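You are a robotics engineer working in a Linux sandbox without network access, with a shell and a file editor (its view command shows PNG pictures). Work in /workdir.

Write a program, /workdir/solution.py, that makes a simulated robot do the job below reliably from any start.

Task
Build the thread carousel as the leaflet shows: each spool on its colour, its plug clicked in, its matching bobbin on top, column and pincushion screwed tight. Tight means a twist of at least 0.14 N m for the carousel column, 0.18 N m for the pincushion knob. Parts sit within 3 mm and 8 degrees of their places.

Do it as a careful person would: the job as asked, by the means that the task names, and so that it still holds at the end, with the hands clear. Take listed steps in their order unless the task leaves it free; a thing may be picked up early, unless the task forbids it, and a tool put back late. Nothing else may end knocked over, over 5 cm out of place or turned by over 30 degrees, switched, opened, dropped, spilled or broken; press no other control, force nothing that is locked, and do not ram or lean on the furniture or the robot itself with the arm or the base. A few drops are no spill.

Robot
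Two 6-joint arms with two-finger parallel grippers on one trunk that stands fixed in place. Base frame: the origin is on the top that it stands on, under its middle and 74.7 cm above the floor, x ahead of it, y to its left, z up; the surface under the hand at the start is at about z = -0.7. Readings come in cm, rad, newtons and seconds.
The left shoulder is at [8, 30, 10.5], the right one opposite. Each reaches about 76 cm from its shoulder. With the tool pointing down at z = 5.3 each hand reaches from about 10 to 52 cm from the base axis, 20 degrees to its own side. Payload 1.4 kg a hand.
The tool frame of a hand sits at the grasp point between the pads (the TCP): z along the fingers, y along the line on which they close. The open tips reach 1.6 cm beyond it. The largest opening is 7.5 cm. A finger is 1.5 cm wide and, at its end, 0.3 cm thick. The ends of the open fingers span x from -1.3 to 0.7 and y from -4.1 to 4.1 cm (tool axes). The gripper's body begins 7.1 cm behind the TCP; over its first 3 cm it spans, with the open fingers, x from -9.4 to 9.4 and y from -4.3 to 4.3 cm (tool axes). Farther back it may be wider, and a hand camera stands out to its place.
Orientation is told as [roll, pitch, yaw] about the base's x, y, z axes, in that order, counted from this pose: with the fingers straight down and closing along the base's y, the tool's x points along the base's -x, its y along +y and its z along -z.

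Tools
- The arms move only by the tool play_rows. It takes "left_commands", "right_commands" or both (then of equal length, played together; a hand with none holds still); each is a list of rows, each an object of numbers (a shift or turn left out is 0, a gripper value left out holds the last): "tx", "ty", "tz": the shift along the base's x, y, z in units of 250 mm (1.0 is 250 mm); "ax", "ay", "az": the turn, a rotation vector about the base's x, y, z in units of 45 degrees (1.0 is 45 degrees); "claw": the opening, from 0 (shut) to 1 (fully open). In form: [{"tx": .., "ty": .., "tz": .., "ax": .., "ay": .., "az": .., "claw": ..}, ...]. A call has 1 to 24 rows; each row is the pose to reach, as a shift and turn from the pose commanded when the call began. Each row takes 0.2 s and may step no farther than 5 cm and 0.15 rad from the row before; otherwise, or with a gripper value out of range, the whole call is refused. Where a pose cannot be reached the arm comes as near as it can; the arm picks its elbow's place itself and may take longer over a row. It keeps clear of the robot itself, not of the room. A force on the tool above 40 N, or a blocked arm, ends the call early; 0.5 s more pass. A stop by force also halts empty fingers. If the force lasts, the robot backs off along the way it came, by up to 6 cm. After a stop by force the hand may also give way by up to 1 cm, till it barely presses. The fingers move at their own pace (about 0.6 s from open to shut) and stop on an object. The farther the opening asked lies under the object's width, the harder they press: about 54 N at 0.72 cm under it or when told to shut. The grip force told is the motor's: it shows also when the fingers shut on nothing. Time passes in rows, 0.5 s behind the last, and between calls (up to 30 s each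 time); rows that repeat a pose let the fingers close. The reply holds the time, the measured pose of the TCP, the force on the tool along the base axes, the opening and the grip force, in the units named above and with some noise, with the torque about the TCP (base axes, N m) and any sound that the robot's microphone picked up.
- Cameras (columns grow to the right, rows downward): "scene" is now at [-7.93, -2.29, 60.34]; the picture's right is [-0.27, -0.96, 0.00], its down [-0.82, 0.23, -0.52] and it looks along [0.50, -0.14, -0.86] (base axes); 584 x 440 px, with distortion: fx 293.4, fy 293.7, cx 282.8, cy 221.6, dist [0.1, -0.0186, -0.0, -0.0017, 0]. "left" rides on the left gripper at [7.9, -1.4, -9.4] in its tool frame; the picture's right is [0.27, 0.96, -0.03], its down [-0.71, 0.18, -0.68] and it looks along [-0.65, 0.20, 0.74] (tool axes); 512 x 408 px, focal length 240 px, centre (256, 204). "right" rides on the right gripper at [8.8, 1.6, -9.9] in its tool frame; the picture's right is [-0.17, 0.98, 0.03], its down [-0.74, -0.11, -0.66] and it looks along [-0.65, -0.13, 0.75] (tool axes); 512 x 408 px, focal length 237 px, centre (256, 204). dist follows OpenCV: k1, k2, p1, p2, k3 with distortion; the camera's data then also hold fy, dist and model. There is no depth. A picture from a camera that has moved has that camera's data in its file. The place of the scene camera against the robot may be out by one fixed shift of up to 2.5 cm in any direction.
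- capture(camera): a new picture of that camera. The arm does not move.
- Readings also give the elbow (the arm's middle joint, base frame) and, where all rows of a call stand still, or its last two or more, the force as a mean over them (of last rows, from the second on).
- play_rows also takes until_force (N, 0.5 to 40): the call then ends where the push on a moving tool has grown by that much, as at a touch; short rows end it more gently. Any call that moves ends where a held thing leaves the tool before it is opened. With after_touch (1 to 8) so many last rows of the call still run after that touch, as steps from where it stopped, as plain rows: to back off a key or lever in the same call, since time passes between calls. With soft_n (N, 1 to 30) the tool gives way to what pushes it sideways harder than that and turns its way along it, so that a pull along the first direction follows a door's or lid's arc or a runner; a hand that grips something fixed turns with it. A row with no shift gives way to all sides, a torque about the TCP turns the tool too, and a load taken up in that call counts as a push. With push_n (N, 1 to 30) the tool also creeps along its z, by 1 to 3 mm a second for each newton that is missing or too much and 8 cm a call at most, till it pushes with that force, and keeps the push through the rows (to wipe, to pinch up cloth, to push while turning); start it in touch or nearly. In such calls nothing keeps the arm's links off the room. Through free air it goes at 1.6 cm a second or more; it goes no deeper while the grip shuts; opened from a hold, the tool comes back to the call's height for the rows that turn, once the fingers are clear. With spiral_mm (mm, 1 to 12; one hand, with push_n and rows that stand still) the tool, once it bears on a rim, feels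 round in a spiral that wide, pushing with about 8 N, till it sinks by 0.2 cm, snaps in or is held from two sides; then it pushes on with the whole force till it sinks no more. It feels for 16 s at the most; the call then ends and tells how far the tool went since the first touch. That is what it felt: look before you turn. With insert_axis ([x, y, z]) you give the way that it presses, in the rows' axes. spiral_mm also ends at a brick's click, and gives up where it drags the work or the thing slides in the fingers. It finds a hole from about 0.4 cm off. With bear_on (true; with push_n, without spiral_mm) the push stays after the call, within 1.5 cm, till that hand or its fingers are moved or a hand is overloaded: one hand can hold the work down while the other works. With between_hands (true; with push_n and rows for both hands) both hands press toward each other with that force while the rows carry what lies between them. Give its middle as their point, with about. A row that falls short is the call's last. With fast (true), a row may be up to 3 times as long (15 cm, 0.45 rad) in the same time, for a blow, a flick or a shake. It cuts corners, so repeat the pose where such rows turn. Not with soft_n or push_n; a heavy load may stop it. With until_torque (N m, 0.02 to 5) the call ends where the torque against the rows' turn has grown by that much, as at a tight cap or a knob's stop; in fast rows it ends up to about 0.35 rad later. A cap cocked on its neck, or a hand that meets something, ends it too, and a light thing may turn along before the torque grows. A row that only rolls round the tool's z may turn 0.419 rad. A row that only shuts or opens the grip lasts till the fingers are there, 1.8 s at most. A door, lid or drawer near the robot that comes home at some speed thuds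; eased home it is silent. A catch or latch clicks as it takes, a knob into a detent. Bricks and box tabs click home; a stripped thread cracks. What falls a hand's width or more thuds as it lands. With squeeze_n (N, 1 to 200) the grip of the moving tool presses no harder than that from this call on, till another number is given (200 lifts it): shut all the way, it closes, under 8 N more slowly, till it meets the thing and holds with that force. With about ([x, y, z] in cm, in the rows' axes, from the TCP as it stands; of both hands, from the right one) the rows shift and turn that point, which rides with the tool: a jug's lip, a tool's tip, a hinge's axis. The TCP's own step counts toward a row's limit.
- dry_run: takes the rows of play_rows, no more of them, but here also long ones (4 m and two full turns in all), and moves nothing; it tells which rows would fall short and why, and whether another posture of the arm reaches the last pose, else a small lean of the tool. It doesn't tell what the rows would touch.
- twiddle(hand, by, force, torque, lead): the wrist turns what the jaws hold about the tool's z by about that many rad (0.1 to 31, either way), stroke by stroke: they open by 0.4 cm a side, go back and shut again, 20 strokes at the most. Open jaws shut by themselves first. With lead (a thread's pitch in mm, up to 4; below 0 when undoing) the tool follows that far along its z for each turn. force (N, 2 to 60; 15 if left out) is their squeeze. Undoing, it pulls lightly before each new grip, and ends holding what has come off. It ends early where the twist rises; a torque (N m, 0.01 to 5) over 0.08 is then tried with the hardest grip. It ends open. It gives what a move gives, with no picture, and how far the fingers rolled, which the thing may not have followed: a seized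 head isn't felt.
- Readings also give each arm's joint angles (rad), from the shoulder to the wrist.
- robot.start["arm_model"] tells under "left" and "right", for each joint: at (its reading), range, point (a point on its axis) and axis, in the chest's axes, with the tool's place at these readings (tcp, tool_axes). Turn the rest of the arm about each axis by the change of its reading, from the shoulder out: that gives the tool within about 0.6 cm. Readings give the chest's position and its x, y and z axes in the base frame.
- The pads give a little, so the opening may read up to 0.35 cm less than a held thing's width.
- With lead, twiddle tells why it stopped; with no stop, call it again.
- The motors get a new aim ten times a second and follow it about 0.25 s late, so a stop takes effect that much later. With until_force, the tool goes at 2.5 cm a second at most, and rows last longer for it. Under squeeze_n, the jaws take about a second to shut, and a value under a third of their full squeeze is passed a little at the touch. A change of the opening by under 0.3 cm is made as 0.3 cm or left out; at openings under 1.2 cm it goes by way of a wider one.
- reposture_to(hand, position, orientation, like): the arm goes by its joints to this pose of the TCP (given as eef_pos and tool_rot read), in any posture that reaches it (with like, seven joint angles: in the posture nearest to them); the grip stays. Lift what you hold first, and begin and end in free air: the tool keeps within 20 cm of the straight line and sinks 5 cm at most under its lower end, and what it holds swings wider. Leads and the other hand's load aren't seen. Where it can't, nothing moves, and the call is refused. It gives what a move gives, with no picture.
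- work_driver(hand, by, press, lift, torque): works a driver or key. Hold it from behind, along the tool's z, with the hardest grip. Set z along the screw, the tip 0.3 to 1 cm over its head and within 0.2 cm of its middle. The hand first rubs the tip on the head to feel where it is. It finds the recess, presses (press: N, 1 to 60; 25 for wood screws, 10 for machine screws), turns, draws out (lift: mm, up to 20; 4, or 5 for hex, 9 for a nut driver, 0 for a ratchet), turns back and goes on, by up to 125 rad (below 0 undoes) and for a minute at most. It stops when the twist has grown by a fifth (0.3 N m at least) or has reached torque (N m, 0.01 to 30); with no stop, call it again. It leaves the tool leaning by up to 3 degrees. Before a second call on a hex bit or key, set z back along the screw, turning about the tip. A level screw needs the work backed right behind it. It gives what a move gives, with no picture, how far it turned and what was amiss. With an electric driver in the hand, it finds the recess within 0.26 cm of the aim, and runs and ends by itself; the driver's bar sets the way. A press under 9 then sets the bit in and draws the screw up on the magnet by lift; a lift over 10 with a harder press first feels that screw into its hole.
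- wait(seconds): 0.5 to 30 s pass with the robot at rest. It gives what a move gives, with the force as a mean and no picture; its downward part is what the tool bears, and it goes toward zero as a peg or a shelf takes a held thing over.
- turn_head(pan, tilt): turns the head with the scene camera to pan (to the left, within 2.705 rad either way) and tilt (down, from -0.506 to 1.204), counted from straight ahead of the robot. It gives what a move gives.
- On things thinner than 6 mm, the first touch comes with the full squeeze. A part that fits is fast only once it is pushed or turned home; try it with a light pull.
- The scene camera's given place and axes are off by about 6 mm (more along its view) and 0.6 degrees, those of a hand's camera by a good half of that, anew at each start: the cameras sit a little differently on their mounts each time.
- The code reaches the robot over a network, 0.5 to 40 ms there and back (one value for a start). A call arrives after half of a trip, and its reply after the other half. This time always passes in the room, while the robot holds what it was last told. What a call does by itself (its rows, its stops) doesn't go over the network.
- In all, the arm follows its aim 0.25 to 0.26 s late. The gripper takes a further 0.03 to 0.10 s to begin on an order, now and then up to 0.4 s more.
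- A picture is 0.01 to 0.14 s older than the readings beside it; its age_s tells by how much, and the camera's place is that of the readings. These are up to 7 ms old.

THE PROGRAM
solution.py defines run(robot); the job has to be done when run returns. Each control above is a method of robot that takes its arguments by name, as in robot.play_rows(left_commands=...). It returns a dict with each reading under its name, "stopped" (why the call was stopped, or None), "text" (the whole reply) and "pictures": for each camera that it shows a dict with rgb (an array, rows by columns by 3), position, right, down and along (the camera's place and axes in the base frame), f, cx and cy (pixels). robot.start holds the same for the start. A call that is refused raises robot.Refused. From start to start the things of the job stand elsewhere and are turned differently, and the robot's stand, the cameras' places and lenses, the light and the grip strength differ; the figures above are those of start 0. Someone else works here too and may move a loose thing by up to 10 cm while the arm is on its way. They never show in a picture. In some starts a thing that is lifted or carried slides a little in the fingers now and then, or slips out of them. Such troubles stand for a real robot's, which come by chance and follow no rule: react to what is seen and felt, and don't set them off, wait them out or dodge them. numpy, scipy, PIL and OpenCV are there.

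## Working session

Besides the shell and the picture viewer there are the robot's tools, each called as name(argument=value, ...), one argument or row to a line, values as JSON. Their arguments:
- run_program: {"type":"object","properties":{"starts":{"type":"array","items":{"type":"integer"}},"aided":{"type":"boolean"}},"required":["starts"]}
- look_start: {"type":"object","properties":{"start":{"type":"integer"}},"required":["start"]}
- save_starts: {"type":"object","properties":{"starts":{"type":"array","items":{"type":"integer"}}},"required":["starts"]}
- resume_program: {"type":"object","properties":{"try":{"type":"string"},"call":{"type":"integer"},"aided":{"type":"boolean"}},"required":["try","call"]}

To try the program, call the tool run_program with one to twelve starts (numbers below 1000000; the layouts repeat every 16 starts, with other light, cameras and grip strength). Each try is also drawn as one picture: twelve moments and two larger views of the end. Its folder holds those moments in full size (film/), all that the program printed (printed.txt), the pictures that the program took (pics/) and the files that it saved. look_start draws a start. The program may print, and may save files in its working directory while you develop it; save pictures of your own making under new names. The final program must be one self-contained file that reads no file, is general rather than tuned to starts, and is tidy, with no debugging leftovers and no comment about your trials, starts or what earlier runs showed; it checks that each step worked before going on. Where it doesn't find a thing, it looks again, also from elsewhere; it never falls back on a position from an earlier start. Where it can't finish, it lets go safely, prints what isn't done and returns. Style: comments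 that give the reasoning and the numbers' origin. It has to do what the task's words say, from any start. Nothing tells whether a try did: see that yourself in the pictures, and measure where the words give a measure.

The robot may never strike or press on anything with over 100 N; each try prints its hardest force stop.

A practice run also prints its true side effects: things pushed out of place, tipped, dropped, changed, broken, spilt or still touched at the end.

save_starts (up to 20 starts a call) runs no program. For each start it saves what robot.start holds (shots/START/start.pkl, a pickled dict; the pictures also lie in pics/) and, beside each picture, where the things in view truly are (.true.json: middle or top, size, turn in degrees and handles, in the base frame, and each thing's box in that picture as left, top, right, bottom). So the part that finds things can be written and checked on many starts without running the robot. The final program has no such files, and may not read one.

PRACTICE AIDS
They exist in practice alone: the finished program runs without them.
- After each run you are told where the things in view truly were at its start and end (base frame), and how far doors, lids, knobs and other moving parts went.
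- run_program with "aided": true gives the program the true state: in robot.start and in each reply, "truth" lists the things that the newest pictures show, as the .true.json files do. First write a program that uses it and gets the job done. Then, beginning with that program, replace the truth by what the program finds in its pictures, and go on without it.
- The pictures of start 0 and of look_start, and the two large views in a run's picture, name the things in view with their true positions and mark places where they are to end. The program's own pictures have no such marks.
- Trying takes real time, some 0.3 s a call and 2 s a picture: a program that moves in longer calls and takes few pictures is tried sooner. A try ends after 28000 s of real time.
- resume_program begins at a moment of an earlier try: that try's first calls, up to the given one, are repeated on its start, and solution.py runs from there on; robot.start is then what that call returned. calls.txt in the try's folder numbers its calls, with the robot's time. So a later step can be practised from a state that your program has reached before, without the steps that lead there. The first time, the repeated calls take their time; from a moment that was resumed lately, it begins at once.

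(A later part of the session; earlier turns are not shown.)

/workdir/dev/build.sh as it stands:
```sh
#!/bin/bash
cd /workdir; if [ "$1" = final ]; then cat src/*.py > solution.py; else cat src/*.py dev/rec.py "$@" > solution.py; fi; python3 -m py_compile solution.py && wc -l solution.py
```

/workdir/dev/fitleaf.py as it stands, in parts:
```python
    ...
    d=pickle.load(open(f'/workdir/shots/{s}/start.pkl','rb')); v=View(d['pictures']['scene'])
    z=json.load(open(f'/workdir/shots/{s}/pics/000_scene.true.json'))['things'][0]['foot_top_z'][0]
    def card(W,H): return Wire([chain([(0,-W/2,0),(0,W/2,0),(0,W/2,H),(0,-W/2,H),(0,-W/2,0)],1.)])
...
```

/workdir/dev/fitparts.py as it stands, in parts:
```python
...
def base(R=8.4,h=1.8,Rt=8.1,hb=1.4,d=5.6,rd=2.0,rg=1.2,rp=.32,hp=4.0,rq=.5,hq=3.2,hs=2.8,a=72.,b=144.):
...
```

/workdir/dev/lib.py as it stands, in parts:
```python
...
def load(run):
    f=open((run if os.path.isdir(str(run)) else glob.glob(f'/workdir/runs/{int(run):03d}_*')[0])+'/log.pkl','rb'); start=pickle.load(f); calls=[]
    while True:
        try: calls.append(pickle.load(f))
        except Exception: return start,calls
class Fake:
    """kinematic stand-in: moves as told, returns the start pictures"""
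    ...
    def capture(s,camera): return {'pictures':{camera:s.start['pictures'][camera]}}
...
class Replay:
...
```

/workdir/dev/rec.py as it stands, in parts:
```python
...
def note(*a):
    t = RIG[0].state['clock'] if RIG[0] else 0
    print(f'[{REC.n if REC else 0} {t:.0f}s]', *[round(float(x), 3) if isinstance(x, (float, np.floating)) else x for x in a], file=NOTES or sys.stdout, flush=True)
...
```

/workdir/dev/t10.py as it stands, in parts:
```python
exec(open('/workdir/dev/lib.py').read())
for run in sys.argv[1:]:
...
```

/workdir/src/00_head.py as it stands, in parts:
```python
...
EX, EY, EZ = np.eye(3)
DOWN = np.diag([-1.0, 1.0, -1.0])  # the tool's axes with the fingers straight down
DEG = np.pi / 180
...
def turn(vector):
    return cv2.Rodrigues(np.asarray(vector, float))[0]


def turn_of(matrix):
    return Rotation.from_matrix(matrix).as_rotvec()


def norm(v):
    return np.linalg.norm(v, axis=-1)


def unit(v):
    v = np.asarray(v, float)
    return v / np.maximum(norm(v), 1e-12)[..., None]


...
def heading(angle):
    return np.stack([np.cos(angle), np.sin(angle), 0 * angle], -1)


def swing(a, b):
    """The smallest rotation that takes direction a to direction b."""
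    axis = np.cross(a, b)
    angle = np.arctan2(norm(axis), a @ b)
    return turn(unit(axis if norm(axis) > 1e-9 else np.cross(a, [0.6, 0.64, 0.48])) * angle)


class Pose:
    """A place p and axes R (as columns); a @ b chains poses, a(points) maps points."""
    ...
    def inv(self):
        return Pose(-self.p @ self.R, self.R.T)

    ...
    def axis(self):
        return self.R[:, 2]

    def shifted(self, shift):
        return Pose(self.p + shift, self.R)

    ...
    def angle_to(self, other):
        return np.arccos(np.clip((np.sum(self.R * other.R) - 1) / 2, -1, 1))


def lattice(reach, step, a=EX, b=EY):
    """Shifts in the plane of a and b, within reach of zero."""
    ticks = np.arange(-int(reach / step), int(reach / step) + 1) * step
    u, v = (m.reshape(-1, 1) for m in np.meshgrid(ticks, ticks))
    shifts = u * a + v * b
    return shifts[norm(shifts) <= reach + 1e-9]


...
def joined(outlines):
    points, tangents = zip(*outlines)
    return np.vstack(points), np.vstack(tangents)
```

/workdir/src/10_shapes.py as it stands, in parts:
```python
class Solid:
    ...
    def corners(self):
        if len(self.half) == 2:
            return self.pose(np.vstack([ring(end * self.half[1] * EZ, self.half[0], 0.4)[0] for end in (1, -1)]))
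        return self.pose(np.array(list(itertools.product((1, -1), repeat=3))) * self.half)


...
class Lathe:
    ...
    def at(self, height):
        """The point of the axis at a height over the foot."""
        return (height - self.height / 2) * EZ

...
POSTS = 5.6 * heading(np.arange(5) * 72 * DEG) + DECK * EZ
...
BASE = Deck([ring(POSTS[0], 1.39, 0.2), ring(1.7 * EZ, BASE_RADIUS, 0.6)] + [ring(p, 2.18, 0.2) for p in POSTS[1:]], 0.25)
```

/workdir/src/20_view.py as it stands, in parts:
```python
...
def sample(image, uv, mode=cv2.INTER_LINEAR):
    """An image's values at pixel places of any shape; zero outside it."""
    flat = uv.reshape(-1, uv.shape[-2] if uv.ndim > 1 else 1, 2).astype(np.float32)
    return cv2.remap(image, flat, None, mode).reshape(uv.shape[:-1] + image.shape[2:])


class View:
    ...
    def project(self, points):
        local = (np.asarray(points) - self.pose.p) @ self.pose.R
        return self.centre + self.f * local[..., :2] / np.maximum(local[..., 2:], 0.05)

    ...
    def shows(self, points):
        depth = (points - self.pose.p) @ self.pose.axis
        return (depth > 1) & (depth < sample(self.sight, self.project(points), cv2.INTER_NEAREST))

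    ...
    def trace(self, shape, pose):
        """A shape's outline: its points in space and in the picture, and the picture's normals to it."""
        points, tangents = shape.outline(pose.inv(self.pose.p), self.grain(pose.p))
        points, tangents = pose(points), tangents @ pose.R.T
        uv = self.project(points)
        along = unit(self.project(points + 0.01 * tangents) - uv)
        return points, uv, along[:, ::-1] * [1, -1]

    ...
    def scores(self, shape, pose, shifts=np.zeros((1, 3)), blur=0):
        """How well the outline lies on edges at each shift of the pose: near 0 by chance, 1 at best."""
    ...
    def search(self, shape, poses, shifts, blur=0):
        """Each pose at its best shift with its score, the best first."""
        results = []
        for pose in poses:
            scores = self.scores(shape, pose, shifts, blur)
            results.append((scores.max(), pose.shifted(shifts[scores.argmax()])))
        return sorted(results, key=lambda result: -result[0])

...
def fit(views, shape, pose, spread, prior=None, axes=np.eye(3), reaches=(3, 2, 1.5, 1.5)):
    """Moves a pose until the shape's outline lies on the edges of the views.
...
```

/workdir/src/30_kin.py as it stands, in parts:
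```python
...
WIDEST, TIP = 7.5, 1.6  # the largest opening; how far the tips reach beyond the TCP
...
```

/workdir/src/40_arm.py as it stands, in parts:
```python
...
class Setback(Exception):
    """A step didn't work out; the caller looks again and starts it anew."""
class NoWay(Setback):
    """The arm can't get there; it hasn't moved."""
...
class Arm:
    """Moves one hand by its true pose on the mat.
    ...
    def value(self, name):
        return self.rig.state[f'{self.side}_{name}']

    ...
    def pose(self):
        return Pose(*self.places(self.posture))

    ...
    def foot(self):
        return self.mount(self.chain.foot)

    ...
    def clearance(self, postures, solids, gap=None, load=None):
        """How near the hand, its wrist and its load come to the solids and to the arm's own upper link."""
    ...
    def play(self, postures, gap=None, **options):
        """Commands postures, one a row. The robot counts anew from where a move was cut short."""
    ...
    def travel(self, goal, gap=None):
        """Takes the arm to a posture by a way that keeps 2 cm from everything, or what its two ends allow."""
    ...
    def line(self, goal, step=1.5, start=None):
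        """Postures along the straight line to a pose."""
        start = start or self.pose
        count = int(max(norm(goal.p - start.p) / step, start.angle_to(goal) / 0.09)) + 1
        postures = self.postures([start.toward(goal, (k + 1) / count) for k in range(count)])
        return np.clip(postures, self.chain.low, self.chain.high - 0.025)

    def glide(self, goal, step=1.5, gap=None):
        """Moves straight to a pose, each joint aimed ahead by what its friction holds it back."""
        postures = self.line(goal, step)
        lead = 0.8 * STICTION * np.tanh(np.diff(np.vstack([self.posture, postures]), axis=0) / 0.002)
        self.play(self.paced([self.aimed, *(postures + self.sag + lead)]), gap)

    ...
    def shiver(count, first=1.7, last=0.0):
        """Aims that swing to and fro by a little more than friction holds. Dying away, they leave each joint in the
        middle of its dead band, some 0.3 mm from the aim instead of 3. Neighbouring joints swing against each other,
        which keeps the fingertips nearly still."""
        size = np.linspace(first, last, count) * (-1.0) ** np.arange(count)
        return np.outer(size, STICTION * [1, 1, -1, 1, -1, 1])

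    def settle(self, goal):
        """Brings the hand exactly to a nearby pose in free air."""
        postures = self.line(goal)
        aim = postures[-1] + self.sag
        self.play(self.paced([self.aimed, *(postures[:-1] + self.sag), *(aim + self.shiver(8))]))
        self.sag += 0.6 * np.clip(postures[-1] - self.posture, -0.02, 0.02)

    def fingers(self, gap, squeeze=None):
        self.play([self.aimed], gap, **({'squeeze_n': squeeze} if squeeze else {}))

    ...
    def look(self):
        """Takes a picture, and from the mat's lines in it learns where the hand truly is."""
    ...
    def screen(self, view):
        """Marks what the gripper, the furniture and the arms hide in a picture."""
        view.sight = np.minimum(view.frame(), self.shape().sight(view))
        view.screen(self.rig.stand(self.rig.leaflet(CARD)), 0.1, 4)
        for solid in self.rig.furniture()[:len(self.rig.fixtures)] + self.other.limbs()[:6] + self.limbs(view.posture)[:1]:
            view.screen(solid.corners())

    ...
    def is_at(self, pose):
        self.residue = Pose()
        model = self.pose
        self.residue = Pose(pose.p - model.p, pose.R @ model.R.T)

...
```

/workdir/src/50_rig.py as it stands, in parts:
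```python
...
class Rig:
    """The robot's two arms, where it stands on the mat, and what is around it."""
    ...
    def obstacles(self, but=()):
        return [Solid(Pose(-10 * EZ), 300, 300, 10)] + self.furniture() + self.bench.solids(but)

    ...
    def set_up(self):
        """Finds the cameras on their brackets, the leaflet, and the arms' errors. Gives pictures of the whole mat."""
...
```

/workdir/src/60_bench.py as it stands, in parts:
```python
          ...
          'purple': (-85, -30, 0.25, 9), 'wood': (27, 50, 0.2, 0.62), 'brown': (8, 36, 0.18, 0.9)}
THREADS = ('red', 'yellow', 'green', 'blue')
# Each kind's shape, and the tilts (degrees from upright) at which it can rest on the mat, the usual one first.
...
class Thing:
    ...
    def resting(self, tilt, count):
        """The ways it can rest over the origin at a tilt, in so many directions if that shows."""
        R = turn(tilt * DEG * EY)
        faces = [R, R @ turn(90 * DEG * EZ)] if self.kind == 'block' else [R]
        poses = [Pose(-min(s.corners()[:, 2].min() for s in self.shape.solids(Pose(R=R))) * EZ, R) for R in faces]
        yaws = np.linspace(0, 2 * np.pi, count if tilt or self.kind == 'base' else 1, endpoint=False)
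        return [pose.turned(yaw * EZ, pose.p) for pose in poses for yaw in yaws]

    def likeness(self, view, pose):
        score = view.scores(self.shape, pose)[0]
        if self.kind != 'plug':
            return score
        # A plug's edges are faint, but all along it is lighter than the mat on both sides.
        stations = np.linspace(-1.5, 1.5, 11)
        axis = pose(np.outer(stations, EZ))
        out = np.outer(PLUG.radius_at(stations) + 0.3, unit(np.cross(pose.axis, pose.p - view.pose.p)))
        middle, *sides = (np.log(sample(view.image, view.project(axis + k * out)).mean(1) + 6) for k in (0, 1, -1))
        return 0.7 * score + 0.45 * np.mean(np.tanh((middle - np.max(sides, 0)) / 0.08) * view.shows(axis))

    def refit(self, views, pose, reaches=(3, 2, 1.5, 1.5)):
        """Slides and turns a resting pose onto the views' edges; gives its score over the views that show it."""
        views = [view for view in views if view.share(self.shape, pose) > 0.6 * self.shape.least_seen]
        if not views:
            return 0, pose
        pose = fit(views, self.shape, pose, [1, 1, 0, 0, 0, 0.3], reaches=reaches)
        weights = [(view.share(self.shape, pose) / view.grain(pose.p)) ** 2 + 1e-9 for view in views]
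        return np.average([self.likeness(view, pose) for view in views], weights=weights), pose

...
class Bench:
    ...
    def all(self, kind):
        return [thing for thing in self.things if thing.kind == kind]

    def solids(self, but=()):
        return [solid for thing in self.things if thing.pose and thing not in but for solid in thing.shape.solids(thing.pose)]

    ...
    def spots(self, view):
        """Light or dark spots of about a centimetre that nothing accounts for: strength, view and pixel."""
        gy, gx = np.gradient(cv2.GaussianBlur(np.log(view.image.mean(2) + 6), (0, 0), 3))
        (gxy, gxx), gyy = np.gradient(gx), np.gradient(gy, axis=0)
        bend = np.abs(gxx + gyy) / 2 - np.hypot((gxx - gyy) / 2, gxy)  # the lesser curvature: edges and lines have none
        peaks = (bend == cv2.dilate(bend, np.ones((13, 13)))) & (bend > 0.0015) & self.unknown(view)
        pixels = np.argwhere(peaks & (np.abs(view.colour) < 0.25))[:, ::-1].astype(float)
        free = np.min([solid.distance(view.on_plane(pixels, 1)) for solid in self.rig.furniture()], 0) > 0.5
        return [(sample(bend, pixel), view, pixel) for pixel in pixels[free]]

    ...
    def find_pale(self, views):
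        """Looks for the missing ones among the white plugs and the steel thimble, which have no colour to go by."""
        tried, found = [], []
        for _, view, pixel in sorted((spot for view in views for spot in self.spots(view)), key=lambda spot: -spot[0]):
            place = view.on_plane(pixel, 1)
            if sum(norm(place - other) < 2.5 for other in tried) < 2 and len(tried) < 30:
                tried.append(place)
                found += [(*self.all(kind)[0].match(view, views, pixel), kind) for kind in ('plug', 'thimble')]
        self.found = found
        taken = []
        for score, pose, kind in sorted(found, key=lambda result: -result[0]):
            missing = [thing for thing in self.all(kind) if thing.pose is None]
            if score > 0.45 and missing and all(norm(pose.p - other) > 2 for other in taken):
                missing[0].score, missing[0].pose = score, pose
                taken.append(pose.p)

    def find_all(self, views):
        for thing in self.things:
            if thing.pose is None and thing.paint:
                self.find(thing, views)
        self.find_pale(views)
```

View /workdir/tmp/m.png

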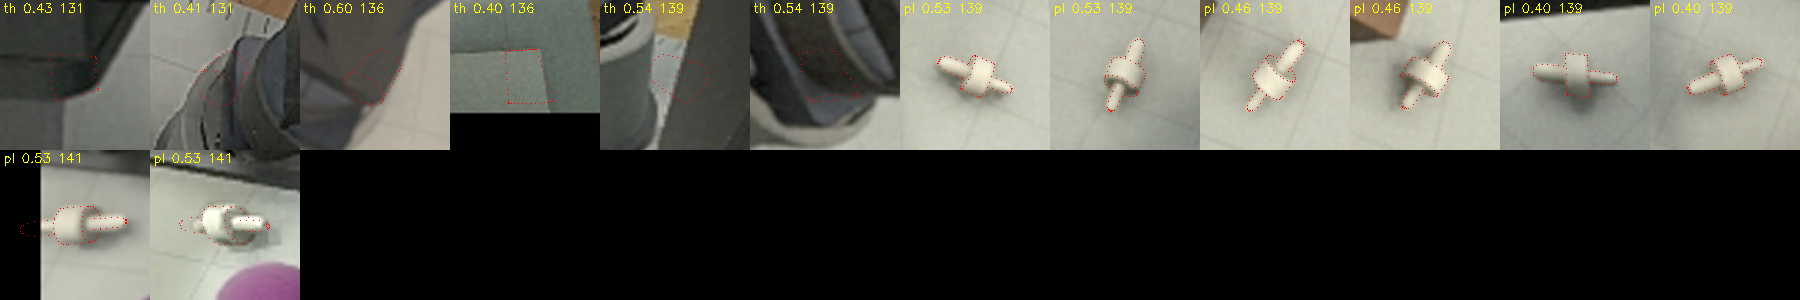

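```bash
cd /workdir && python3 - <<'E'
p='/workdir/src/60_bench.py'; s=open(p).read()
s=s.replace("""(np.log(sample(view.image, view.project(axis + k * out)).mean(1) + 6) for k in (0, 1, -1))""","""(np.log(sample(view.image, view.project(axis + k * out)) + 6) @ CREAM for k in (0, 1, -1))""")
s=s.replace("it is lighter than the mat on both sides","it is lighter and warmer than the mat on both sides")
s=s.replace("THREADS = (","CREAM = np.array([2.33, 0.33, -1.67], np.float32)  # lightness plus twice the warmth: a plug has 6 % more red than blue\nTHREADS = (")
s=s.replace("cv2.GaussianBlur(np.log(view.image.mean(2) + 6), (0, 0), 3))\n        (gxy","cv2.GaussianBlur(np.log(view.image + 6) @ CREAM, (0, 0), 3))\n        (gxy")
s=s.replace("(bend > 0.0015)","(bend > 0.001)")
s=s.replace("""        return np.average([self.likeness(view, pose) for view in views], weights=weights), pose""",
"""        usual = abs(pose.axis[2] - np.cos(self.tilts[0] * DEG)) < 0.05
        return np.average([self.likeness(view, pose) for view in views], weights=weights) * (1 if usual else 0.85), pose""")
s=s.replace("if score > 0.45 and missing","if score > 0.42 and missing")
open(p,'w').write(s)
E
python3 dev/t10.py runs/009_* | sed 's/bas:.*bob:[^ ]* //'; python3 - <<'E'
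exec(open('/workdir/dev/lib.py').read())
for s in (10,1,4):
    T=json.load(open(f'/workdir/shots/{s}/pics/000_scene.true.json'))['things']
    print(s,[(t['name'].replace('silk ','')[-12:],t['centre'][:2])+((t['yaw'],) if t['tilt'] else ()) for t in T])
E
```

```text
runs/009_start128 9 s plu:0.80,0.1/-56 plu:0.75,0.1/-56 plu:0.74,0.1/55 plu:0.69,0.1/55 thi:0.63,0.0
    others th0.36@p th0.35@p th0.32@p th0.29@p th0.29 th0.28 th0.28@p pl0.26@p
runs/009_start130 10 s plu:0.81,0.0/55 plu:0.79,0.1/56 plu:0.78,0.1/-55 plu:0.78,0.0/55 thi:0.63,0.0
    others th0.31
runs/009_start131 10 s plu:0.84,0.1/-56 plu:0.84,0.0/-55 plu:0.80,0.1/56 plu:0.77,0.1/-55 thi:0.76,0.0
    others th0.37 th0.28@p th0.26@p
runs/009_start136 10 s plu:0.82,0.1/56 plu:0.81,0.1/-55 plu:0.81,0.0/55 plu:0.67,0.0/-55 thi:0.73,0.0
    others th0.51@p th0.51@p th0.34 th0.27@p th0.27
runs/009_start139 10 s plu:0.63,0.1/-56 plu:0.59,0.1/57 plu:0.58,0.1/-56 plu:0.53,0.1/-56 thi:0.74,0.0
    others th0.36 th0.32 th0.29@p th0.29 th0.26
runs/009_start141 10 s plu:0.74,0.0/57 plu:0.74,0.0/-54 plu:0.71,0.1/55 plu:0.57,0.2/-118 thi:0.71,0.0
    others th0.38@p th0.31@p
10 [('arousel base', [18.8, -1.0]), ('red spool', [45.0, 28.1]), ('red bobbin', [39.6, 22.2]), ('yellow spool', [37.4, 29.6]), ('ellow bobbin', [50.5, 22.7]), ('green spool', [32.5, 42.1]), ('green bobbin', [38.8, 10.2]), ('blue spool', [22.9, -28.1]), ('blue bobbin', [44.2, 13.3]), ('ting thimble', [55.7, -32.1]), ('brass dish', [40.9, -31.8]), ('bobbin plug', [50.5, -11.0], -45.0), ('bobbin plug', [32.7, -9.6], 122.0), ('bobbin plug', [15.4, -20.8], -151.0), ('bobbin plug', [19.5, -35.2], -139.0), ('ousel column', [38.0, -1.6], 163.0)]
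1 [('arousel base', [20.8, 0.5]), ('red spool', [25.8, -24.0]), ('red bobbin', [46.5, 24.8]), ('yellow spool', [46.4, 0.3]), ('ellow bobbin', [31.4, 19.0]), ('green spool', [36.5, 17.2]), ('green bobbin', [45.4, 30.6]), ('blue spool', [26.6, 24.4]), ('blue bobbin', [35.0, 24.8]), ('ting thimble', [37.2, -7.1]), ('brass dish', [14.1, -16.3]), ('bobbin plug', [33.0, -40.4], -43.0), ('bobbin plug', [48.1, -15.6], -164.0), ('bobbin plug', [45.2, -10.8], -121.0), ('bobbin plug', [46.7, -36.4], -59.0), ('ousel column', [43.8, -27.5], -146.0)]
4 [('arousel base', [31.1, -4.9]), ('red spool', [14.9, 9.1]), ('red bobbin', [38.0, 33.3]), ('yellow spool', [29.7, 33.6]), ('ellow bobbin', [27.1, -16.6]), ('green spool', [15.4, -27.9]), ('green bobbin', [27.2, 8.3]), ('blue spool', [34.4, 13.5]), ('blue bobbin', [54.2, 25.2]), ('ting thimble', [44.4, -35.2]), ('brass dish', [18.7, -15.6]), ('bobbin plug', [47.3, -28.6], 24.0), ('bobbin plug', [39.2, -19.6], -158.0), ('bobbin plug', [23.0, -28.8], -52.0), ('bobbin plug', [19.1, 2.2], 172.0), ('ousel column', [44.9, -6.4], 131.0)]
```

```bash
cd /workdir && cat >> src/60_bench.py <<'E'

    def follow(self, thing, view):
        """Corrects a loose thing's pose from a close picture; False if it isn't there."""
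        turned = [thing.pose.turned(np.pi * EZ, thing.pose.p)] * (thing.kind == 'plug')  # its ends look alike from afar
        guesses = [pose for _, pose in view.search(thing.shape, [thing.pose] + turned, lattice(0.7, 0.07))]
        score, pose = max((thing.refit([view], pose) for pose in [thing.pose] + guesses), key=lambda result: result[0])
        note('follow', thing, score, pose.p - thing.pose.p, pose.angle_to(thing.pose) / DEG, view.anchored)
        if score > 0.36:
            thing.pose = pose
        return score > 0.36

    def follow_carousel(self, view):
        """Corrects the carousel's pose, and the hand's against it, from a close picture; False if it isn't there."""
        arm, fitted = view.arm, [thing for thing in self.things if thing.seat]
        shape = Assembly([(BASE, Pose())] + [(thing.shape, thing.seat) for thing in fitted])
        sight = view.sight.copy()
        for solid in arm.held.shape.solids(arm.pose @ arm.grip) if arm.held else ():
            view.screen(solid.corners())
        guess = view.search(shape, [self.base.pose], lattice(0.8, 0.08))[0][1]
        loose = [1, 1, 0.04, 0.003, 0.003, 0.1] if view.anchored else [1, 1, 0.3, 0.01, 0.01, 0.1]
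        seen = fit([view], shape, guess, loose, reaches=(5, 3, 2, 1.5, 1.5))
        score = view.scores(shape, seen)[0]
        view.sight = sight
        note('carousel', score, seen.p - self.base.pose.p, turn_of(seen.R @ self.base.pose.R.T) / DEG, view.anchored)
        if score < 0.4:
            return False
        if view.anchored:
            self.base.pose = Pose(seen.p * [1, 1, 0], swing(seen.axis, EZ) @ seen.R)
        view.pose = self.base.pose @ seen.inv @ view.pose
        arm.is_at(view.pose @ arm.camera.inv)
        for thing in fitted:
            thing.pose = self.base.pose @ thing.seat
        return True
E
cat >> src/10_shapes.py <<'E'


class Assembly:
    """Upright round shapes, each with its pose, that hide parts of one another."""
    least_seen = 0.15

    def __init__(self, parts):
        self.parts = parts

    def outline(self, eye, grain):
        lines = []
        for shape, pose in self.parts:
            points, tangents = shape.outline(pose.inv(eye), grain)
            points, seen = pose(points), np.ones(len(points), bool)
            way = eye - points + 1e-9
            for solid in (s for other, place in self.parts if place is not pose for s in other.solids(place)):
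                # Of the stretch of the sight line at the cylinder's height, the point nearest its axis.
                start = solid.pose.p - points
                ends = np.sort(np.clip([(start[:, 2] + k * (solid.half[1] - 0.1)) / way[:, 2] for k in (1, -1)], 0.01, 1), 0)
                share = np.clip((start * way)[:, :2].sum(1) / norm(way[:, :2]) ** 2, *ends)
                seen &= (ends[0] == ends[1]) | (norm((share[:, None] * way - start)[:, :2]) > solid.half[0])
            lines.append((points[seen], tangents[seen] @ pose.R.T))
        return joined(lines)
E
cat > src/70_plan.py <<'E'


# ---------------------------------------------------------------- choosing grips

# Where the pads pinch each kind (cm over its foot), and how far back from the fingertips.
PINCH = {'column': (6.6, 0.8), 'spool': (3.3, 0.8), 'plug': (1.94, 0.45), 'bobbin': (0.72, 0.4), 'thimble': (1.15, 0.6),
         'dish': (0.85, 0.5), 'knob': (2.6, 0.7)}


def square(pose, across):
    """A round thing's pose, spun about its own axis until its y points as near a direction as it can."""
    x = unit(np.cross(across, pose.axis))
    return Pose(pose.p, np.array([x, np.cross(pose.axis, x), pose.axis]).T)


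class Grasp:
    """A way for an arm to hold a thing at a pose: closing across its axis, with the fingers leaning against that axis.

    At lean 0 the hand comes from the thing's top; below 0 its camera's side sinks toward the thing's foot.
    """

    def __init__(self, arm, thing, lean, across):
        self.arm, self.thing, self.lean, self.across = arm, thing, lean, across
        height, back = PINCH[thing.kind]
        self.width = 2 * max(thing.shape.radius * (thing.kind != 'column'), 1.25 * (thing.kind == 'column'))
        self.grip = (Pose(thing.shape.at(height), turn(lean * DEG * EY) @ DOWN) @ Pose((0.15, 0, back - TIP))).inv
        self.gap, self.cost = min(self.width + 1.7, WIDEST), np.inf

    def hand(self, pose):
        return square(pose, self.across) @ self.grip.inv


def grasps(arm, thing, pose, leans, lift):
    """For each lean the best grasp at a pose, from which the hand can also rise straight by lift."""
    if abs(pose.axis[2]) > 0.9:
        directions = heading(np.arange(24) * 15 * DEG)
    else:
        directions = np.outer([1, -1], unit(np.cross(EZ, pose.axis)))
    options = [Grasp(arm, thing, lean, across) for lean in leans for across in directions]
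    hands = [option.hand(pose) for option in options]
    low, high = arm.postures(hands), arm.postures([hand.shifted(lift * EZ) for hand in hands])
    margin = np.minimum(arm.margin(low), arm.margin(high))
    able = np.nonzero((margin > 0.06) & (norm(low - high) < 1.5) & (np.array([hand.axis[2] for hand in hands]) < 0))[0]
    best = {}
    if len(able):
        mat, *solids = arm.rig.obstacles([thing])
        gap = options[0].gap
        room = np.minimum(arm.clearance(low[able], solids, gap), arm.clearance(high[able], solids, gap))
        balls = arm.shape(gap).balls
        balls = balls[balls[:, 2] < -1]  # the fingertips are meant to come near the mat
        for k, free in zip(able, room):
            option = options[k]
            free = min(free, (hands[k](balls[:, :3])[:, 2] - balls[:, 3]).min() - 0.3)
            if free > 0.15:
                option.cost = 0.6 / min(free, 3) + 0.1 / min(margin[k], 0.5) + 0.1 * low[k, 5] ** 2 + 0.7 * (1 + hands[k].axis[2])
                option.free, option.margin = free, margin[k]
                if option.lean not in best or option.cost < best[option.lean].cost:
                    best[option.lean] = option
    return best


def carry(rig, thing, start, goal, lift, leans):
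    """The best pair of grasps that takes a thing from one pose to another in one grip: cost, pick and place."""
    best = (np.inf, None, None)
    for arm in rig.arms:
        picks = grasps(arm, thing, start, leans, 4)
        for lean, place in (grasps(arm, thing, goal, list(picks), lift) if picks else {}).items():
            if picks[lean].cost + place.cost < best[0]:
                best = (picks[lean].cost + place.cost, picks[lean], place)
    return best
E
cat > src/80_hand.py <<'E'


# ---------------------------------------------------------------- taking and placing

def hover(arm, pose, heights, gap=None):
    """Travels to above a pose, at the first of the heights that the arm reaches."""
    postures = arm.postures([pose.shifted(height * EZ) for height in heights])
    able = arm.margin(postures) > 0.03
    if not able.any():
        raise NoWay(f'the {arm.side} arm does not reach there')
    arm.travel(postures[able.argmax()], gap)


def pick(grasp):
    arm, thing = grasp.arm, grasp.thing
    bench = arm.rig.bench
    hover(arm, grasp.hand(thing.pose), (7, 5.5, 4), grasp.gap)
    for lift in (2.8, 0):
        if not bench.follow(thing, arm.look()):
            thing.pose = None
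            raise Setback(f'the {thing} is not where it was')
        arm.settle(grasp.hand(thing.pose).shifted(lift * EZ))
    bench.follow(thing, arm.look())
    note('at grasp', (arm.pose.inv @ thing.pose).p - grasp.grip.p)
    arm.fingers(0, 200)
    note('gap', arm.gap, arm.value('gripper_force'))
    grip = arm.pose.inv @ thing.pose
    arm.grip = square(Pose(grip.p * [1, 0, 1], swing(EZ, unit(grip.axis * [1, 0, 1]))), EY)
    arm.held, thing.pose = thing, None
    see_grip(arm, arm.look())
    arm.glide(arm.pose.shifted(3 * EZ))
    see_grip(arm, arm.look())


def see_grip(arm, view):
    """Measures how the thing lies in the fingers."""
    hand, shape = view.pose @ arm.camera.inv, arm.held.shape
    was = hand @ arm.grip
    pose = fit([view], shape, was, [0.08, 0.05, 0.08, 0.02, 0.1, 0.02], axes=hand.R, reaches=(4, 3, 2, 1.5, 1.5))
    note('grip', arm.held, view.scores(shape, pose)[0], (pose.p - was.p) @ hand.R, turn_of(swing(was.axis, pose.axis)) @ hand.R / DEG, arm.gap)
    arm.grip = square(hand.inv @ pose, EY)
E
cat >> dev/rec.py <<'E'
def tr(name, k=None):
    T = [t for t in REC.truth or [] if name in t['name']]
    return [(t['centre'], t['yaw'], t['tilt']) for t in T]
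SHOW = []
_look = Arm.look
def _l(self):
    v = _look(self); _flush(); SHOW.append((v, REC.n)); return v
def _flush():
    while SHOW:
        v, n = SHOW.pop(); rig = RIG[0]; a = v.arm
        im = cv2.resize((255 * (v.rgb[..., ::-1] / 255) ** .75).astype(np.uint8), None, fx=2, fy=2, interpolation=cv2.INTER_CUBIC)
        items = [(t.shape, t.pose, (0, 0, 255)) for t in rig.bench.things if t.pose] + ([(a.held.shape, v.pose @ a.camera.inv @ a.grip, (255, 0, 255))] if a.held else [])
        for shape, pose, c in items:
            if unit(pose.p - v.pose.p) @ v.pose.axis > .2:
                P, uv, _ = v.trace(shape, pose)
                for x, y in np.round(uv[v.shows(P)] * 2 + .5).astype(int) if len(P) else (): im[y, x] = c
        cv2.imwrite(f'v{n:04d}.jpg', im, [cv2.IMWRITE_JPEG_QUALITY, 92, cv2.IMWRITE_JPEG_SAMPLING_FACTOR, cv2.IMWRITE_JPEG_SAMPLING_FACTOR_444])
_call = Rig.call
def _c(self, name, **k): _flush(); return _call(self, name, **k)
Arm.look = _l; Rig.call = _c
E
cat > dev/x_1.py <<'E'
def align(arm, seat, across, h):
    for k in range(4):
        v=arm.look(); arm.rig.bench.follow_carousel(v); see_grip(arm,v)
        goal=square(arm.rig.bench.base.pose@seat,across).shifted(h*EZ); foot=arm.held.shape.at(0)
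        e=(arm.pose@arm.grip)(foot)-goal(foot); note('align',e)
        if norm(e[:2])<.07 and abs(e[2])<.3: break
        arm.settle(goal@arm.grip.inv)
def down(arm,seat,across,hs,name):
    goal=square(arm.rig.bench.base.pose@seat,across); foot=arm.held.shape.at(0)
    for h in hs:
        ps=arm.line(goal.shifted(h*EZ)@arm.grip.inv,.12)
        arm.play(list(ps+arm.sag+arm.shiver(len(ps),1.1,1.1))+list(ps[-1]+arm.sag+(-1)**len(ps)*arm.shiver(3,.8,0)))
        REC.capture(camera=arm.side)
        note('down',h,(arm.pose@arm.grip)(foot)-goal(foot),arm.value('ft_force'),tr(name),tr('base'))
def experiment(robot):
    rig=Rig(robot); views=rig.set_up(); B=rig.bench; B.find_all(views)
    note([str(t) for t in B.things if t.pose is None])
    sp=B.all('spool')[3]; seat=Pose(POSTS[4]+2.25*EZ)
    c,pk,pl=carry(rig,sp,sp.pose,B.base.pose@seat,4,range(-30,21,10)); arm=pk.arm; note('plan',c,arm.side,pk.lean,pk.free,pl.free)
    pick(pk); hover(arm,pl.hand(B.base.pose@seat),(5,4)); align(arm,seat,pl.across,2.9)
    down(arm,seat,pl.across,(1.8,.8,0,-.3),'blue silk spool')
    sp.seat=seat; sp.pose=B.base.pose@seat; arm.held=None; arm.fingers(pk.gap); arm.glide(arm.pose.shifted(4*EZ)); B.follow_carousel(arm.look())
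    seat=Pose(POSTS[4]+(4.5-1.46+1.85)*EZ); o=[]
    for p in B.all('plug'):
        o.append(carry(rig,p,p.pose,B.base.pose@seat,3,range(-64,-48,2))); note('plug',p.pose.p,p.pose.axis,o[-1][0])
    c,pk,pl=min(o,key=lambda x:x[0]); p=pk.thing
    if pk.arm is not arm: arm.travel(arm.rest)
    arm=pk.arm; note('plan',c,arm.side,pk.lean,pk.free,pl.free)
    pick(pk); hover(arm,pl.hand(B.base.pose@seat),(4,3)); align(arm,seat,pl.across,2.0)
    down(arm,seat,pl.across,(1.0,.5,0,-.3,-.6,-1,-1.4),'plug')
    arm.play([arm.posture+arm.sag]); see_grip(arm,arm.look())
    p.seat=seat; p.pose=B.base.pose@seat; arm.held=None; arm.fingers(pk.gap); arm.glide(arm.pose.shifted(3*EZ)); B.follow_carousel(arm.look()); note(tr('plug'))
    arm.travel(arm.rest)
E
dev/build.sh dev/x_1.py
```

```text
1498 solution.py
```

run_program(
  starts=[10],
  aided=true,
)

```text
start 10: the program ran to its end; ended at 93 s after 83 calls; force stops 0; side effects: none; picture: runs/010_start10/film.png
truly, at the start (base frame, cm): carousel base middle [18.8, -1.0, 1.8], turned 0.0 degrees; red silk spool middle [45.0, 28.1, 1.9], turned 163.0 degrees; red silk bobbin middle [39.6, 22.2, 0.2], turned -151.0 degrees; yellow silk spool middle [37.4, 29.6, 1.9], turned -110.0 degrees; yellow silk bobbin middle [50.5, 22.7, 0.2], turned 177.0 degrees; green silk spool middle [32.5, 42.1, 1.9], turned -120.0 degrees; green silk bobbin middle [38.8, 10.2, 0.2], turned 156.0 degrees; blue silk spool middle [22.9, -28.1, 1.9], turned 105.0 degrees; blue silk bobbin middle [44.2, 13.3, 0.2], turned 154.0 degrees; quilting thimble middle [55.7, -32.1, 0.7], turned 64.0 degrees; brass dish middle [40.9, -31.8, 0.3], turned -36.0 degrees; bobbin plug middle [50.5, -11.0, 0.5], turned -45.0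 degrees; bobbin plug middle [32.7, -9.6, 0.5], turned 122.0 degrees; bobbin plug middle [15.4, -20.8, 0.5], turned -151.0 degrees; bobbin plug middle [19.5, -35.2, 0.5], turned -139.0 degrees; carousel column middle [38.0, -1.6, 1.2], turned 163.0 degrees
truly, at the end (base frame, cm): carousel base middle [18.8, -1.0, 1.8], turned 0.0 degrees; red silk spool middle [45.0, 28.1, 1.9], turned 163.0 degrees; red silk bobbin middle [39.6, 22.2, 0.2], turned -151.0 degrees; yellow silk spool middle [37.4, 29.6, 1.9], turned -110.0 degrees; yellow silk bobbin middle [50.5, 22.7, 0.2], turned 177.0 degrees; green silk spool middle [32.5, 42.1, 1.9], turned -120.0 degrees; green silk bobbin middle [38.8, 10.2, 0.2], turned 156.0 degrees; blue silk spool middle [13.4, -2.7, 3.9], turned -165.0 degrees; blue silk bobbin middle [44.2, 13.3, 0.2], turned 154.0 degrees; quilting thimble middle [55.7, -32.1, 0.7], turned 64.0 degrees; bobbin plug middle [50.5, -11.0, 0.5], turned -45.0 degrees; bobbin plug middle [32.7, -9.6, 0.5], turned 122.0 degrees; bobbin plug middle [15.4, -20.8, 0.5], turned -151.0 degrees; bobbin plug middle [19.5, -35.2, 0.5], turned -139.0 degrees; carousel column middle [38.0, -1.6, 1.2], turned 163.0 degrees; pincushion knob middle [34.7, 4.5, 2.1], turned -95.0 degrees
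Traceback (most recent call last):
  File "solution.py", line 1443, in run
    try: globals().get('experiment', _run)(REC)
         ~~~~~~~~~~~~~~~~~~~~~~~~~~~~~~~~~^^^^^
  File "solution.py", line 1491, in experiment
    c,pk,pl=min(o,key=lambda x:x[0]); p=pk.thing
                                        ^^^^^^^^
AttributeError: 'NoneType' object has no attribute 'thing'

real 90 in calls 73 cpu 18 calls 83
```

```bash
cd /workdir; cut -c1-260 runs/010_*/notes.txt | head -80
```

```text
[54 48s] []
[54 48s] plan 0.954 right -10 3.579 2.214
[57 64s] follow blue spool 0.839 [ 0.  0. -0.] 0.0 True
[59 67s] follow blue spool 0.846 [ 0.01  0.01 -0.  ] 0.001 True
[61 69s] follow blue spool 0.802 [ 0.  0. -0.] 0.002 True
[61 69s] at grasp [ 0.11 -0.01  0.06]
[62 71s] gap 3.17 56.8
[63 71s] grip blue spool 0.782 [-0.03 -0.01  0.02] [-0.02 -0.09  0.  ] 3.17
[65 72s] grip blue spool 0.776 [-0.01 -0.    0.  ] [ 0.05 -0.23 -0.01] 3.17
[68 75s] carousel 0.908 [ 0.01 -0.   -0.01] [ 0.03 -0.02  0.  ] True
[68 75s] grip blue spool 0.834 [0.02 0.01 0.01] [-0.26  0.61  0.05] 3.17
[68 75s] align [ 0.39 -0.31  1.92]
[70 78s] carousel 0.889 [ 0.    0.01 -0.01] [ 0.03  0.02 -0.  ] True
[70 78s] grip blue spool 0.866 [ 0.01 -0.   -0.01] [ 0.05  0.02 -0.01] 3.17
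[70 78s] align [-0.02 -0.09 -0.01]
[72 80s] carousel 0.887 [-0.02 -0.01  0.  ] [ 0.02 -0.03 -0.  ] True
[72 80s] grip blue spool 0.869 [ 0. -0. -0.] [ 0.02  0.03 -0.  ] 3.17
[72 80s] align [-0.05  0.02 -0.03]
[74 83s] down 1.8 [-0.01 -0.01  1.96] [0.4, 0.9, 1.0] [([13.4, -2.7, 5.9], -165.0, 0)] [([18.8, -1.0, 1.8], 0.0, 0)]
[76 86s] down 0.8 [0.   0.04 0.96] [-0.4, 0.5, 1.2] [([13.4, -2.7, 4.9], -165.0, 0)] [([18.8, -1.0, 1.8], 0.0, 0)]
[78 89s] down 0 [-0.03  0.    0.15] [0.2, 0.0, 0.7] [([13.4, -2.7, 4.1], -165.0, 0)] [([18.8, -1.0, 1.8], 0.0, 0)]
[80 91s] down -0.3 [-0.04 -0.01 -0.06] [1.1, 0.0, 1.4] [([13.4, -2.7, 3.9], -165.0, 0)] [([18.8, -1.0, 1.8], 0.0, 0)]
[83 93s] carousel 0.856 [ 0.01  0.   -0.  ] [ 0.04 -0.25 -0.15] True
[83 93s] plug [ 16.05 -16.98   0.9 ] [ 0.02 -0.99 -0.1 ] inf
[83 93s] plug [49.73 -3.22  0.9 ] [ 0.95  0.29 -0.1 ] inf
[83 93s] plug [31.95 -3.89  0.9 ] [-0.99 -0.09 -0.1 ] inf
[83 93s] plug [ 21.89 -30.93   0.9 ] [-0.99  0.11 -0.1 ] inf
[83 93s] Traceback (most recent call last):
  File "solution.py", line 1443, in run
    try: globals().get('experiment', _run)(REC)
         ~~~~~~~~~~~~~~~~~~~~~~~~~~~~~~~~~^^^^^
  File "solution.py", line 1491, in experiment
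    c,pk,pl=min(o,key=lambda x:x[0]); p=pk.thing
                                        ^^^^^^^^
AttributeError: 'NoneType' object has no attribute 'thing'
```

```bash
cd /workdir && cat > dev/t13.py <<'E'
exec(open('/workdir/dev/lib.py').read())
rig=Rig(Replay(10)); views=rig.set_up(); B=rig.bench; B.find_all(views)
L=range(-76,-48,2)
for p in B.all('plug')+B.all('column'):
    for a in rig.arms: print(p,p.pose.p,a.side,{k:(round(float(g.free),1),round(float(g.margin),2)) for k,g in grasps(a,p,p.pose,L,4).items()})
for k,sp in enumerate(B.all('spool')): sp.pose=B.base.pose@Pose(POSTS[k+1]+2.25*EZ)
p.pose=B.base.pose@Pose(7.125*EZ); p=B.all('plug')[0]
for k in range(1,5):
    for a in rig.arms: t=time.time(); print(k,a.side,{k:(round(float(g.free),1),round(float(g.margin),2)) for k,g in grasps(a,p,B.base.pose@Pose(POSTS[k]+4.89*EZ),L,3).items()},round(time.time()-t,2))
E
python3 dev/t13.py
```

```text
plug [ 16.05 -16.98   0.9 ] left {}
plug [ 16.05 -16.98   0.9 ] right {}
plug [49.73 -3.22  0.9 ] left {}
plug [49.73 -3.22  0.9 ] right {}
plug [31.95 -3.89  0.9 ] left {-68: (0.7, 0.06), -66: (0.5, 0.07), -64: (0.2, 0.07)}
plug [31.95 -3.89  0.9 ] right {}
plug [ 21.89 -30.93   0.9 ] left {}
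plug [ 21.89 -30.93   0.9 ] right {}
column [36.34  4.66  1.66] left {}
column [36.34  4.66  1.66] right {}
1 left {} 0.13
1 right {} 0.13
2 left {} 0.12
2 right {} 0.13
3 left {} 0.1
3 right {} 0.12
4 left {} 0.1
4 right {} 0.1
```

```bash
cd /workdir && cat > dev/t14.py <<'E'
exec(open('/workdir/dev/lib.py').read())
rig=Rig(Fake(10)); rig.stand=Pose()
for a in rig.arms: a.mount=Pose()
a=rig.arms[1]; B=rig.bench; balls=a.shape(3.4).balls; balls=balls[balls[:,2]<-1]
for kind,z in (('plug',6.89),('column',7.125)):
  p=B.all(kind)[0]
  for lean in (-75,-70,-65,-60,-55,-50):
    g=Grasp(a,p,lean,EY); h=g.hand(Pose((35,-30,z))); low=h(balls[:,:3])[:,2]-balls[:,3]
    P=p.resting(p.tilts[0],1)[0]; h2=g.hand(P); low2=h2(balls[:,:3])[:,2]-balls[:,3]
    print(kind,lean,'place low',low.min().round(1),balls[low.argmin()],'pick low',low2.min().round(1),balls[low2.argmin()],'r ok',[r for r in range(10,70,3) if a.margin(a.postures([g.hand(Pose((6+r,-30,z)))]))[0]>.06])
p=B.all('plug')[0]
print('pick lean -62; rows r, cols yaw of pin vs radial')
for r in range(12,56,4):
    print(r,''.join('#' if a.margin(a.postures([Grasp(a,p,-62,P.R[:,1]).hand(P.shifted([6+r,-30,dz])) for dz in (0,3)])).min()>.06 else '.' for P in np.roll(p.resting(96,36),18)),
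      ''.join('#' if a.margin(a.postures([Grasp(a,p,-62,heading(np.array((y+90)*DEG))).hand(Pose([6+r,-30,6.9+dz])) for dz in (0,3)])).min()>.06 else '.' for y in range(-180,180,10)))
E
python3 dev/t14.py
```

```text
plug -75 place low -1.6 [  9.44   1.99 -10.66   2.4 ] pick low 2.2 [-3.33  1.82 -1.42  0.  ] r ok [34, 37, 40, 43, 46, 49, 52, 55, 58, 61, 64, 67]
plug -70 place low -0.4 [  9.44   1.99 -10.66   2.4 ] pick low 1.8 [-3.33  1.82 -1.42  0.  ] r ok [31, 34, 37, 40, 43, 46, 49, 52, 55, 58, 61, 64, 67]
plug -65 place low 0.9 [  9.44   1.99 -10.66   2.4 ] pick low 1.5 [-3.33  1.82 -1.42  0.  ] r ok [22, 25, 28, 31, 34, 37, 40, 43, 46, 49, 52, 55, 58, 61, 64, 67]
plug -60 place low 2.2 [  9.44   1.99 -10.66   2.4 ] pick low 1.1 [-3.33  1.82 -1.42  0.  ] r ok [19, 22, 25, 28, 31, 34, 37, 40, 43, 46, 49, 52, 55, 58, 61, 64, 67]
plug -55 place low 3.5 [  9.44   1.99 -10.66   2.4 ] pick low 0.7 [-3.33  1.82 -1.42  0.  ] r ok [19, 22, 25, 28, 31, 34, 37, 40, 43, 46, 49, 52, 55, 58, 61, 64, 67]
plug -50 place low 4.8 [  9.44   1.99 -10.66   2.4 ] pick low -0.1 [-9.4 -5.  -7.   0. ] r ok [16, 19, 22, 25, 28, 31, 34, 37, 40, 43, 46, 49, 52, 55, 58, 61, 64]
column -75 place low -0.1 [  9.44   1.99 -10.66   2.4 ] pick low 2.9 [-3.33  1.82 -1.42  0.  ] r ok [31, 34, 37, 40, 43, 46, 49, 52, 55, 58, 61, 64, 67]
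column -70 place low 1.1 [  9.44   1.99 -10.66   2.4 ] pick low 2.6 [-3.33  1.82 -1.42  0.  ] r ok [22, 25, 28, 31, 34, 37, 40, 43, 46, 49, 52, 55, 58, 61, 64, 67]
column -65 place low 2.4 [  9.44   1.99 -10.66   2.4 ] pick low 2.2 [-3.33  1.82 -1.42  0.  ] r ok [22, 25, 28, 31, 34, 37, 40, 43, 46, 49, 52, 55, 58, 61, 64, 67]
column -60 place low 3.6 [  9.44   1.99 -10.66   2.4 ] pick low 1.9 [-3.33  1.82 -1.42  0.  ] r ok [19, 22, 25, 28, 31, 34, 37, 40, 43, 46, 49, 52, 55, 58, 61, 64, 67]
column -55 place low 4.9 [  9.44   1.99 -10.66   2.4 ] pick low 1.6 [-3.33  1.82 -1.42  0.  ] r ok [16, 19, 22, 25, 28, 31, 34, 37, 40, 43, 46, 49, 52, 55, 58, 61, 64, 67]
column -50 place low 6.2 [  9.44   1.99 -10.66   2.4 ] pick low 1.2 [-3.33  1.82 -1.42  0.  ] r ok [13, 16, 19, 22, 25, 28, 31, 34, 37, 40, 43, 46, 49, 52, 55, 58, 61, 64]
pick lean -62; rows r, cols yaw of pin vs radial
12 ..#################################. ....................................
16 ..#################################. ..............###...###.............
20 ...###############################.. .............############...........
24 ....###########.......###########... ............#############...........
28 .....########...........########.... ...........###############..........
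32 .....#######.............#######.... ...........###############..........
36 .....######...............######.... ...........###############..........
40 ......#####...............#####..... ...........###############..........
44 ......####.................####..... ...........###############..........
48 ......###...................###..... ...........###############..........
52 ......##.....................##..... ...........###############..........
```

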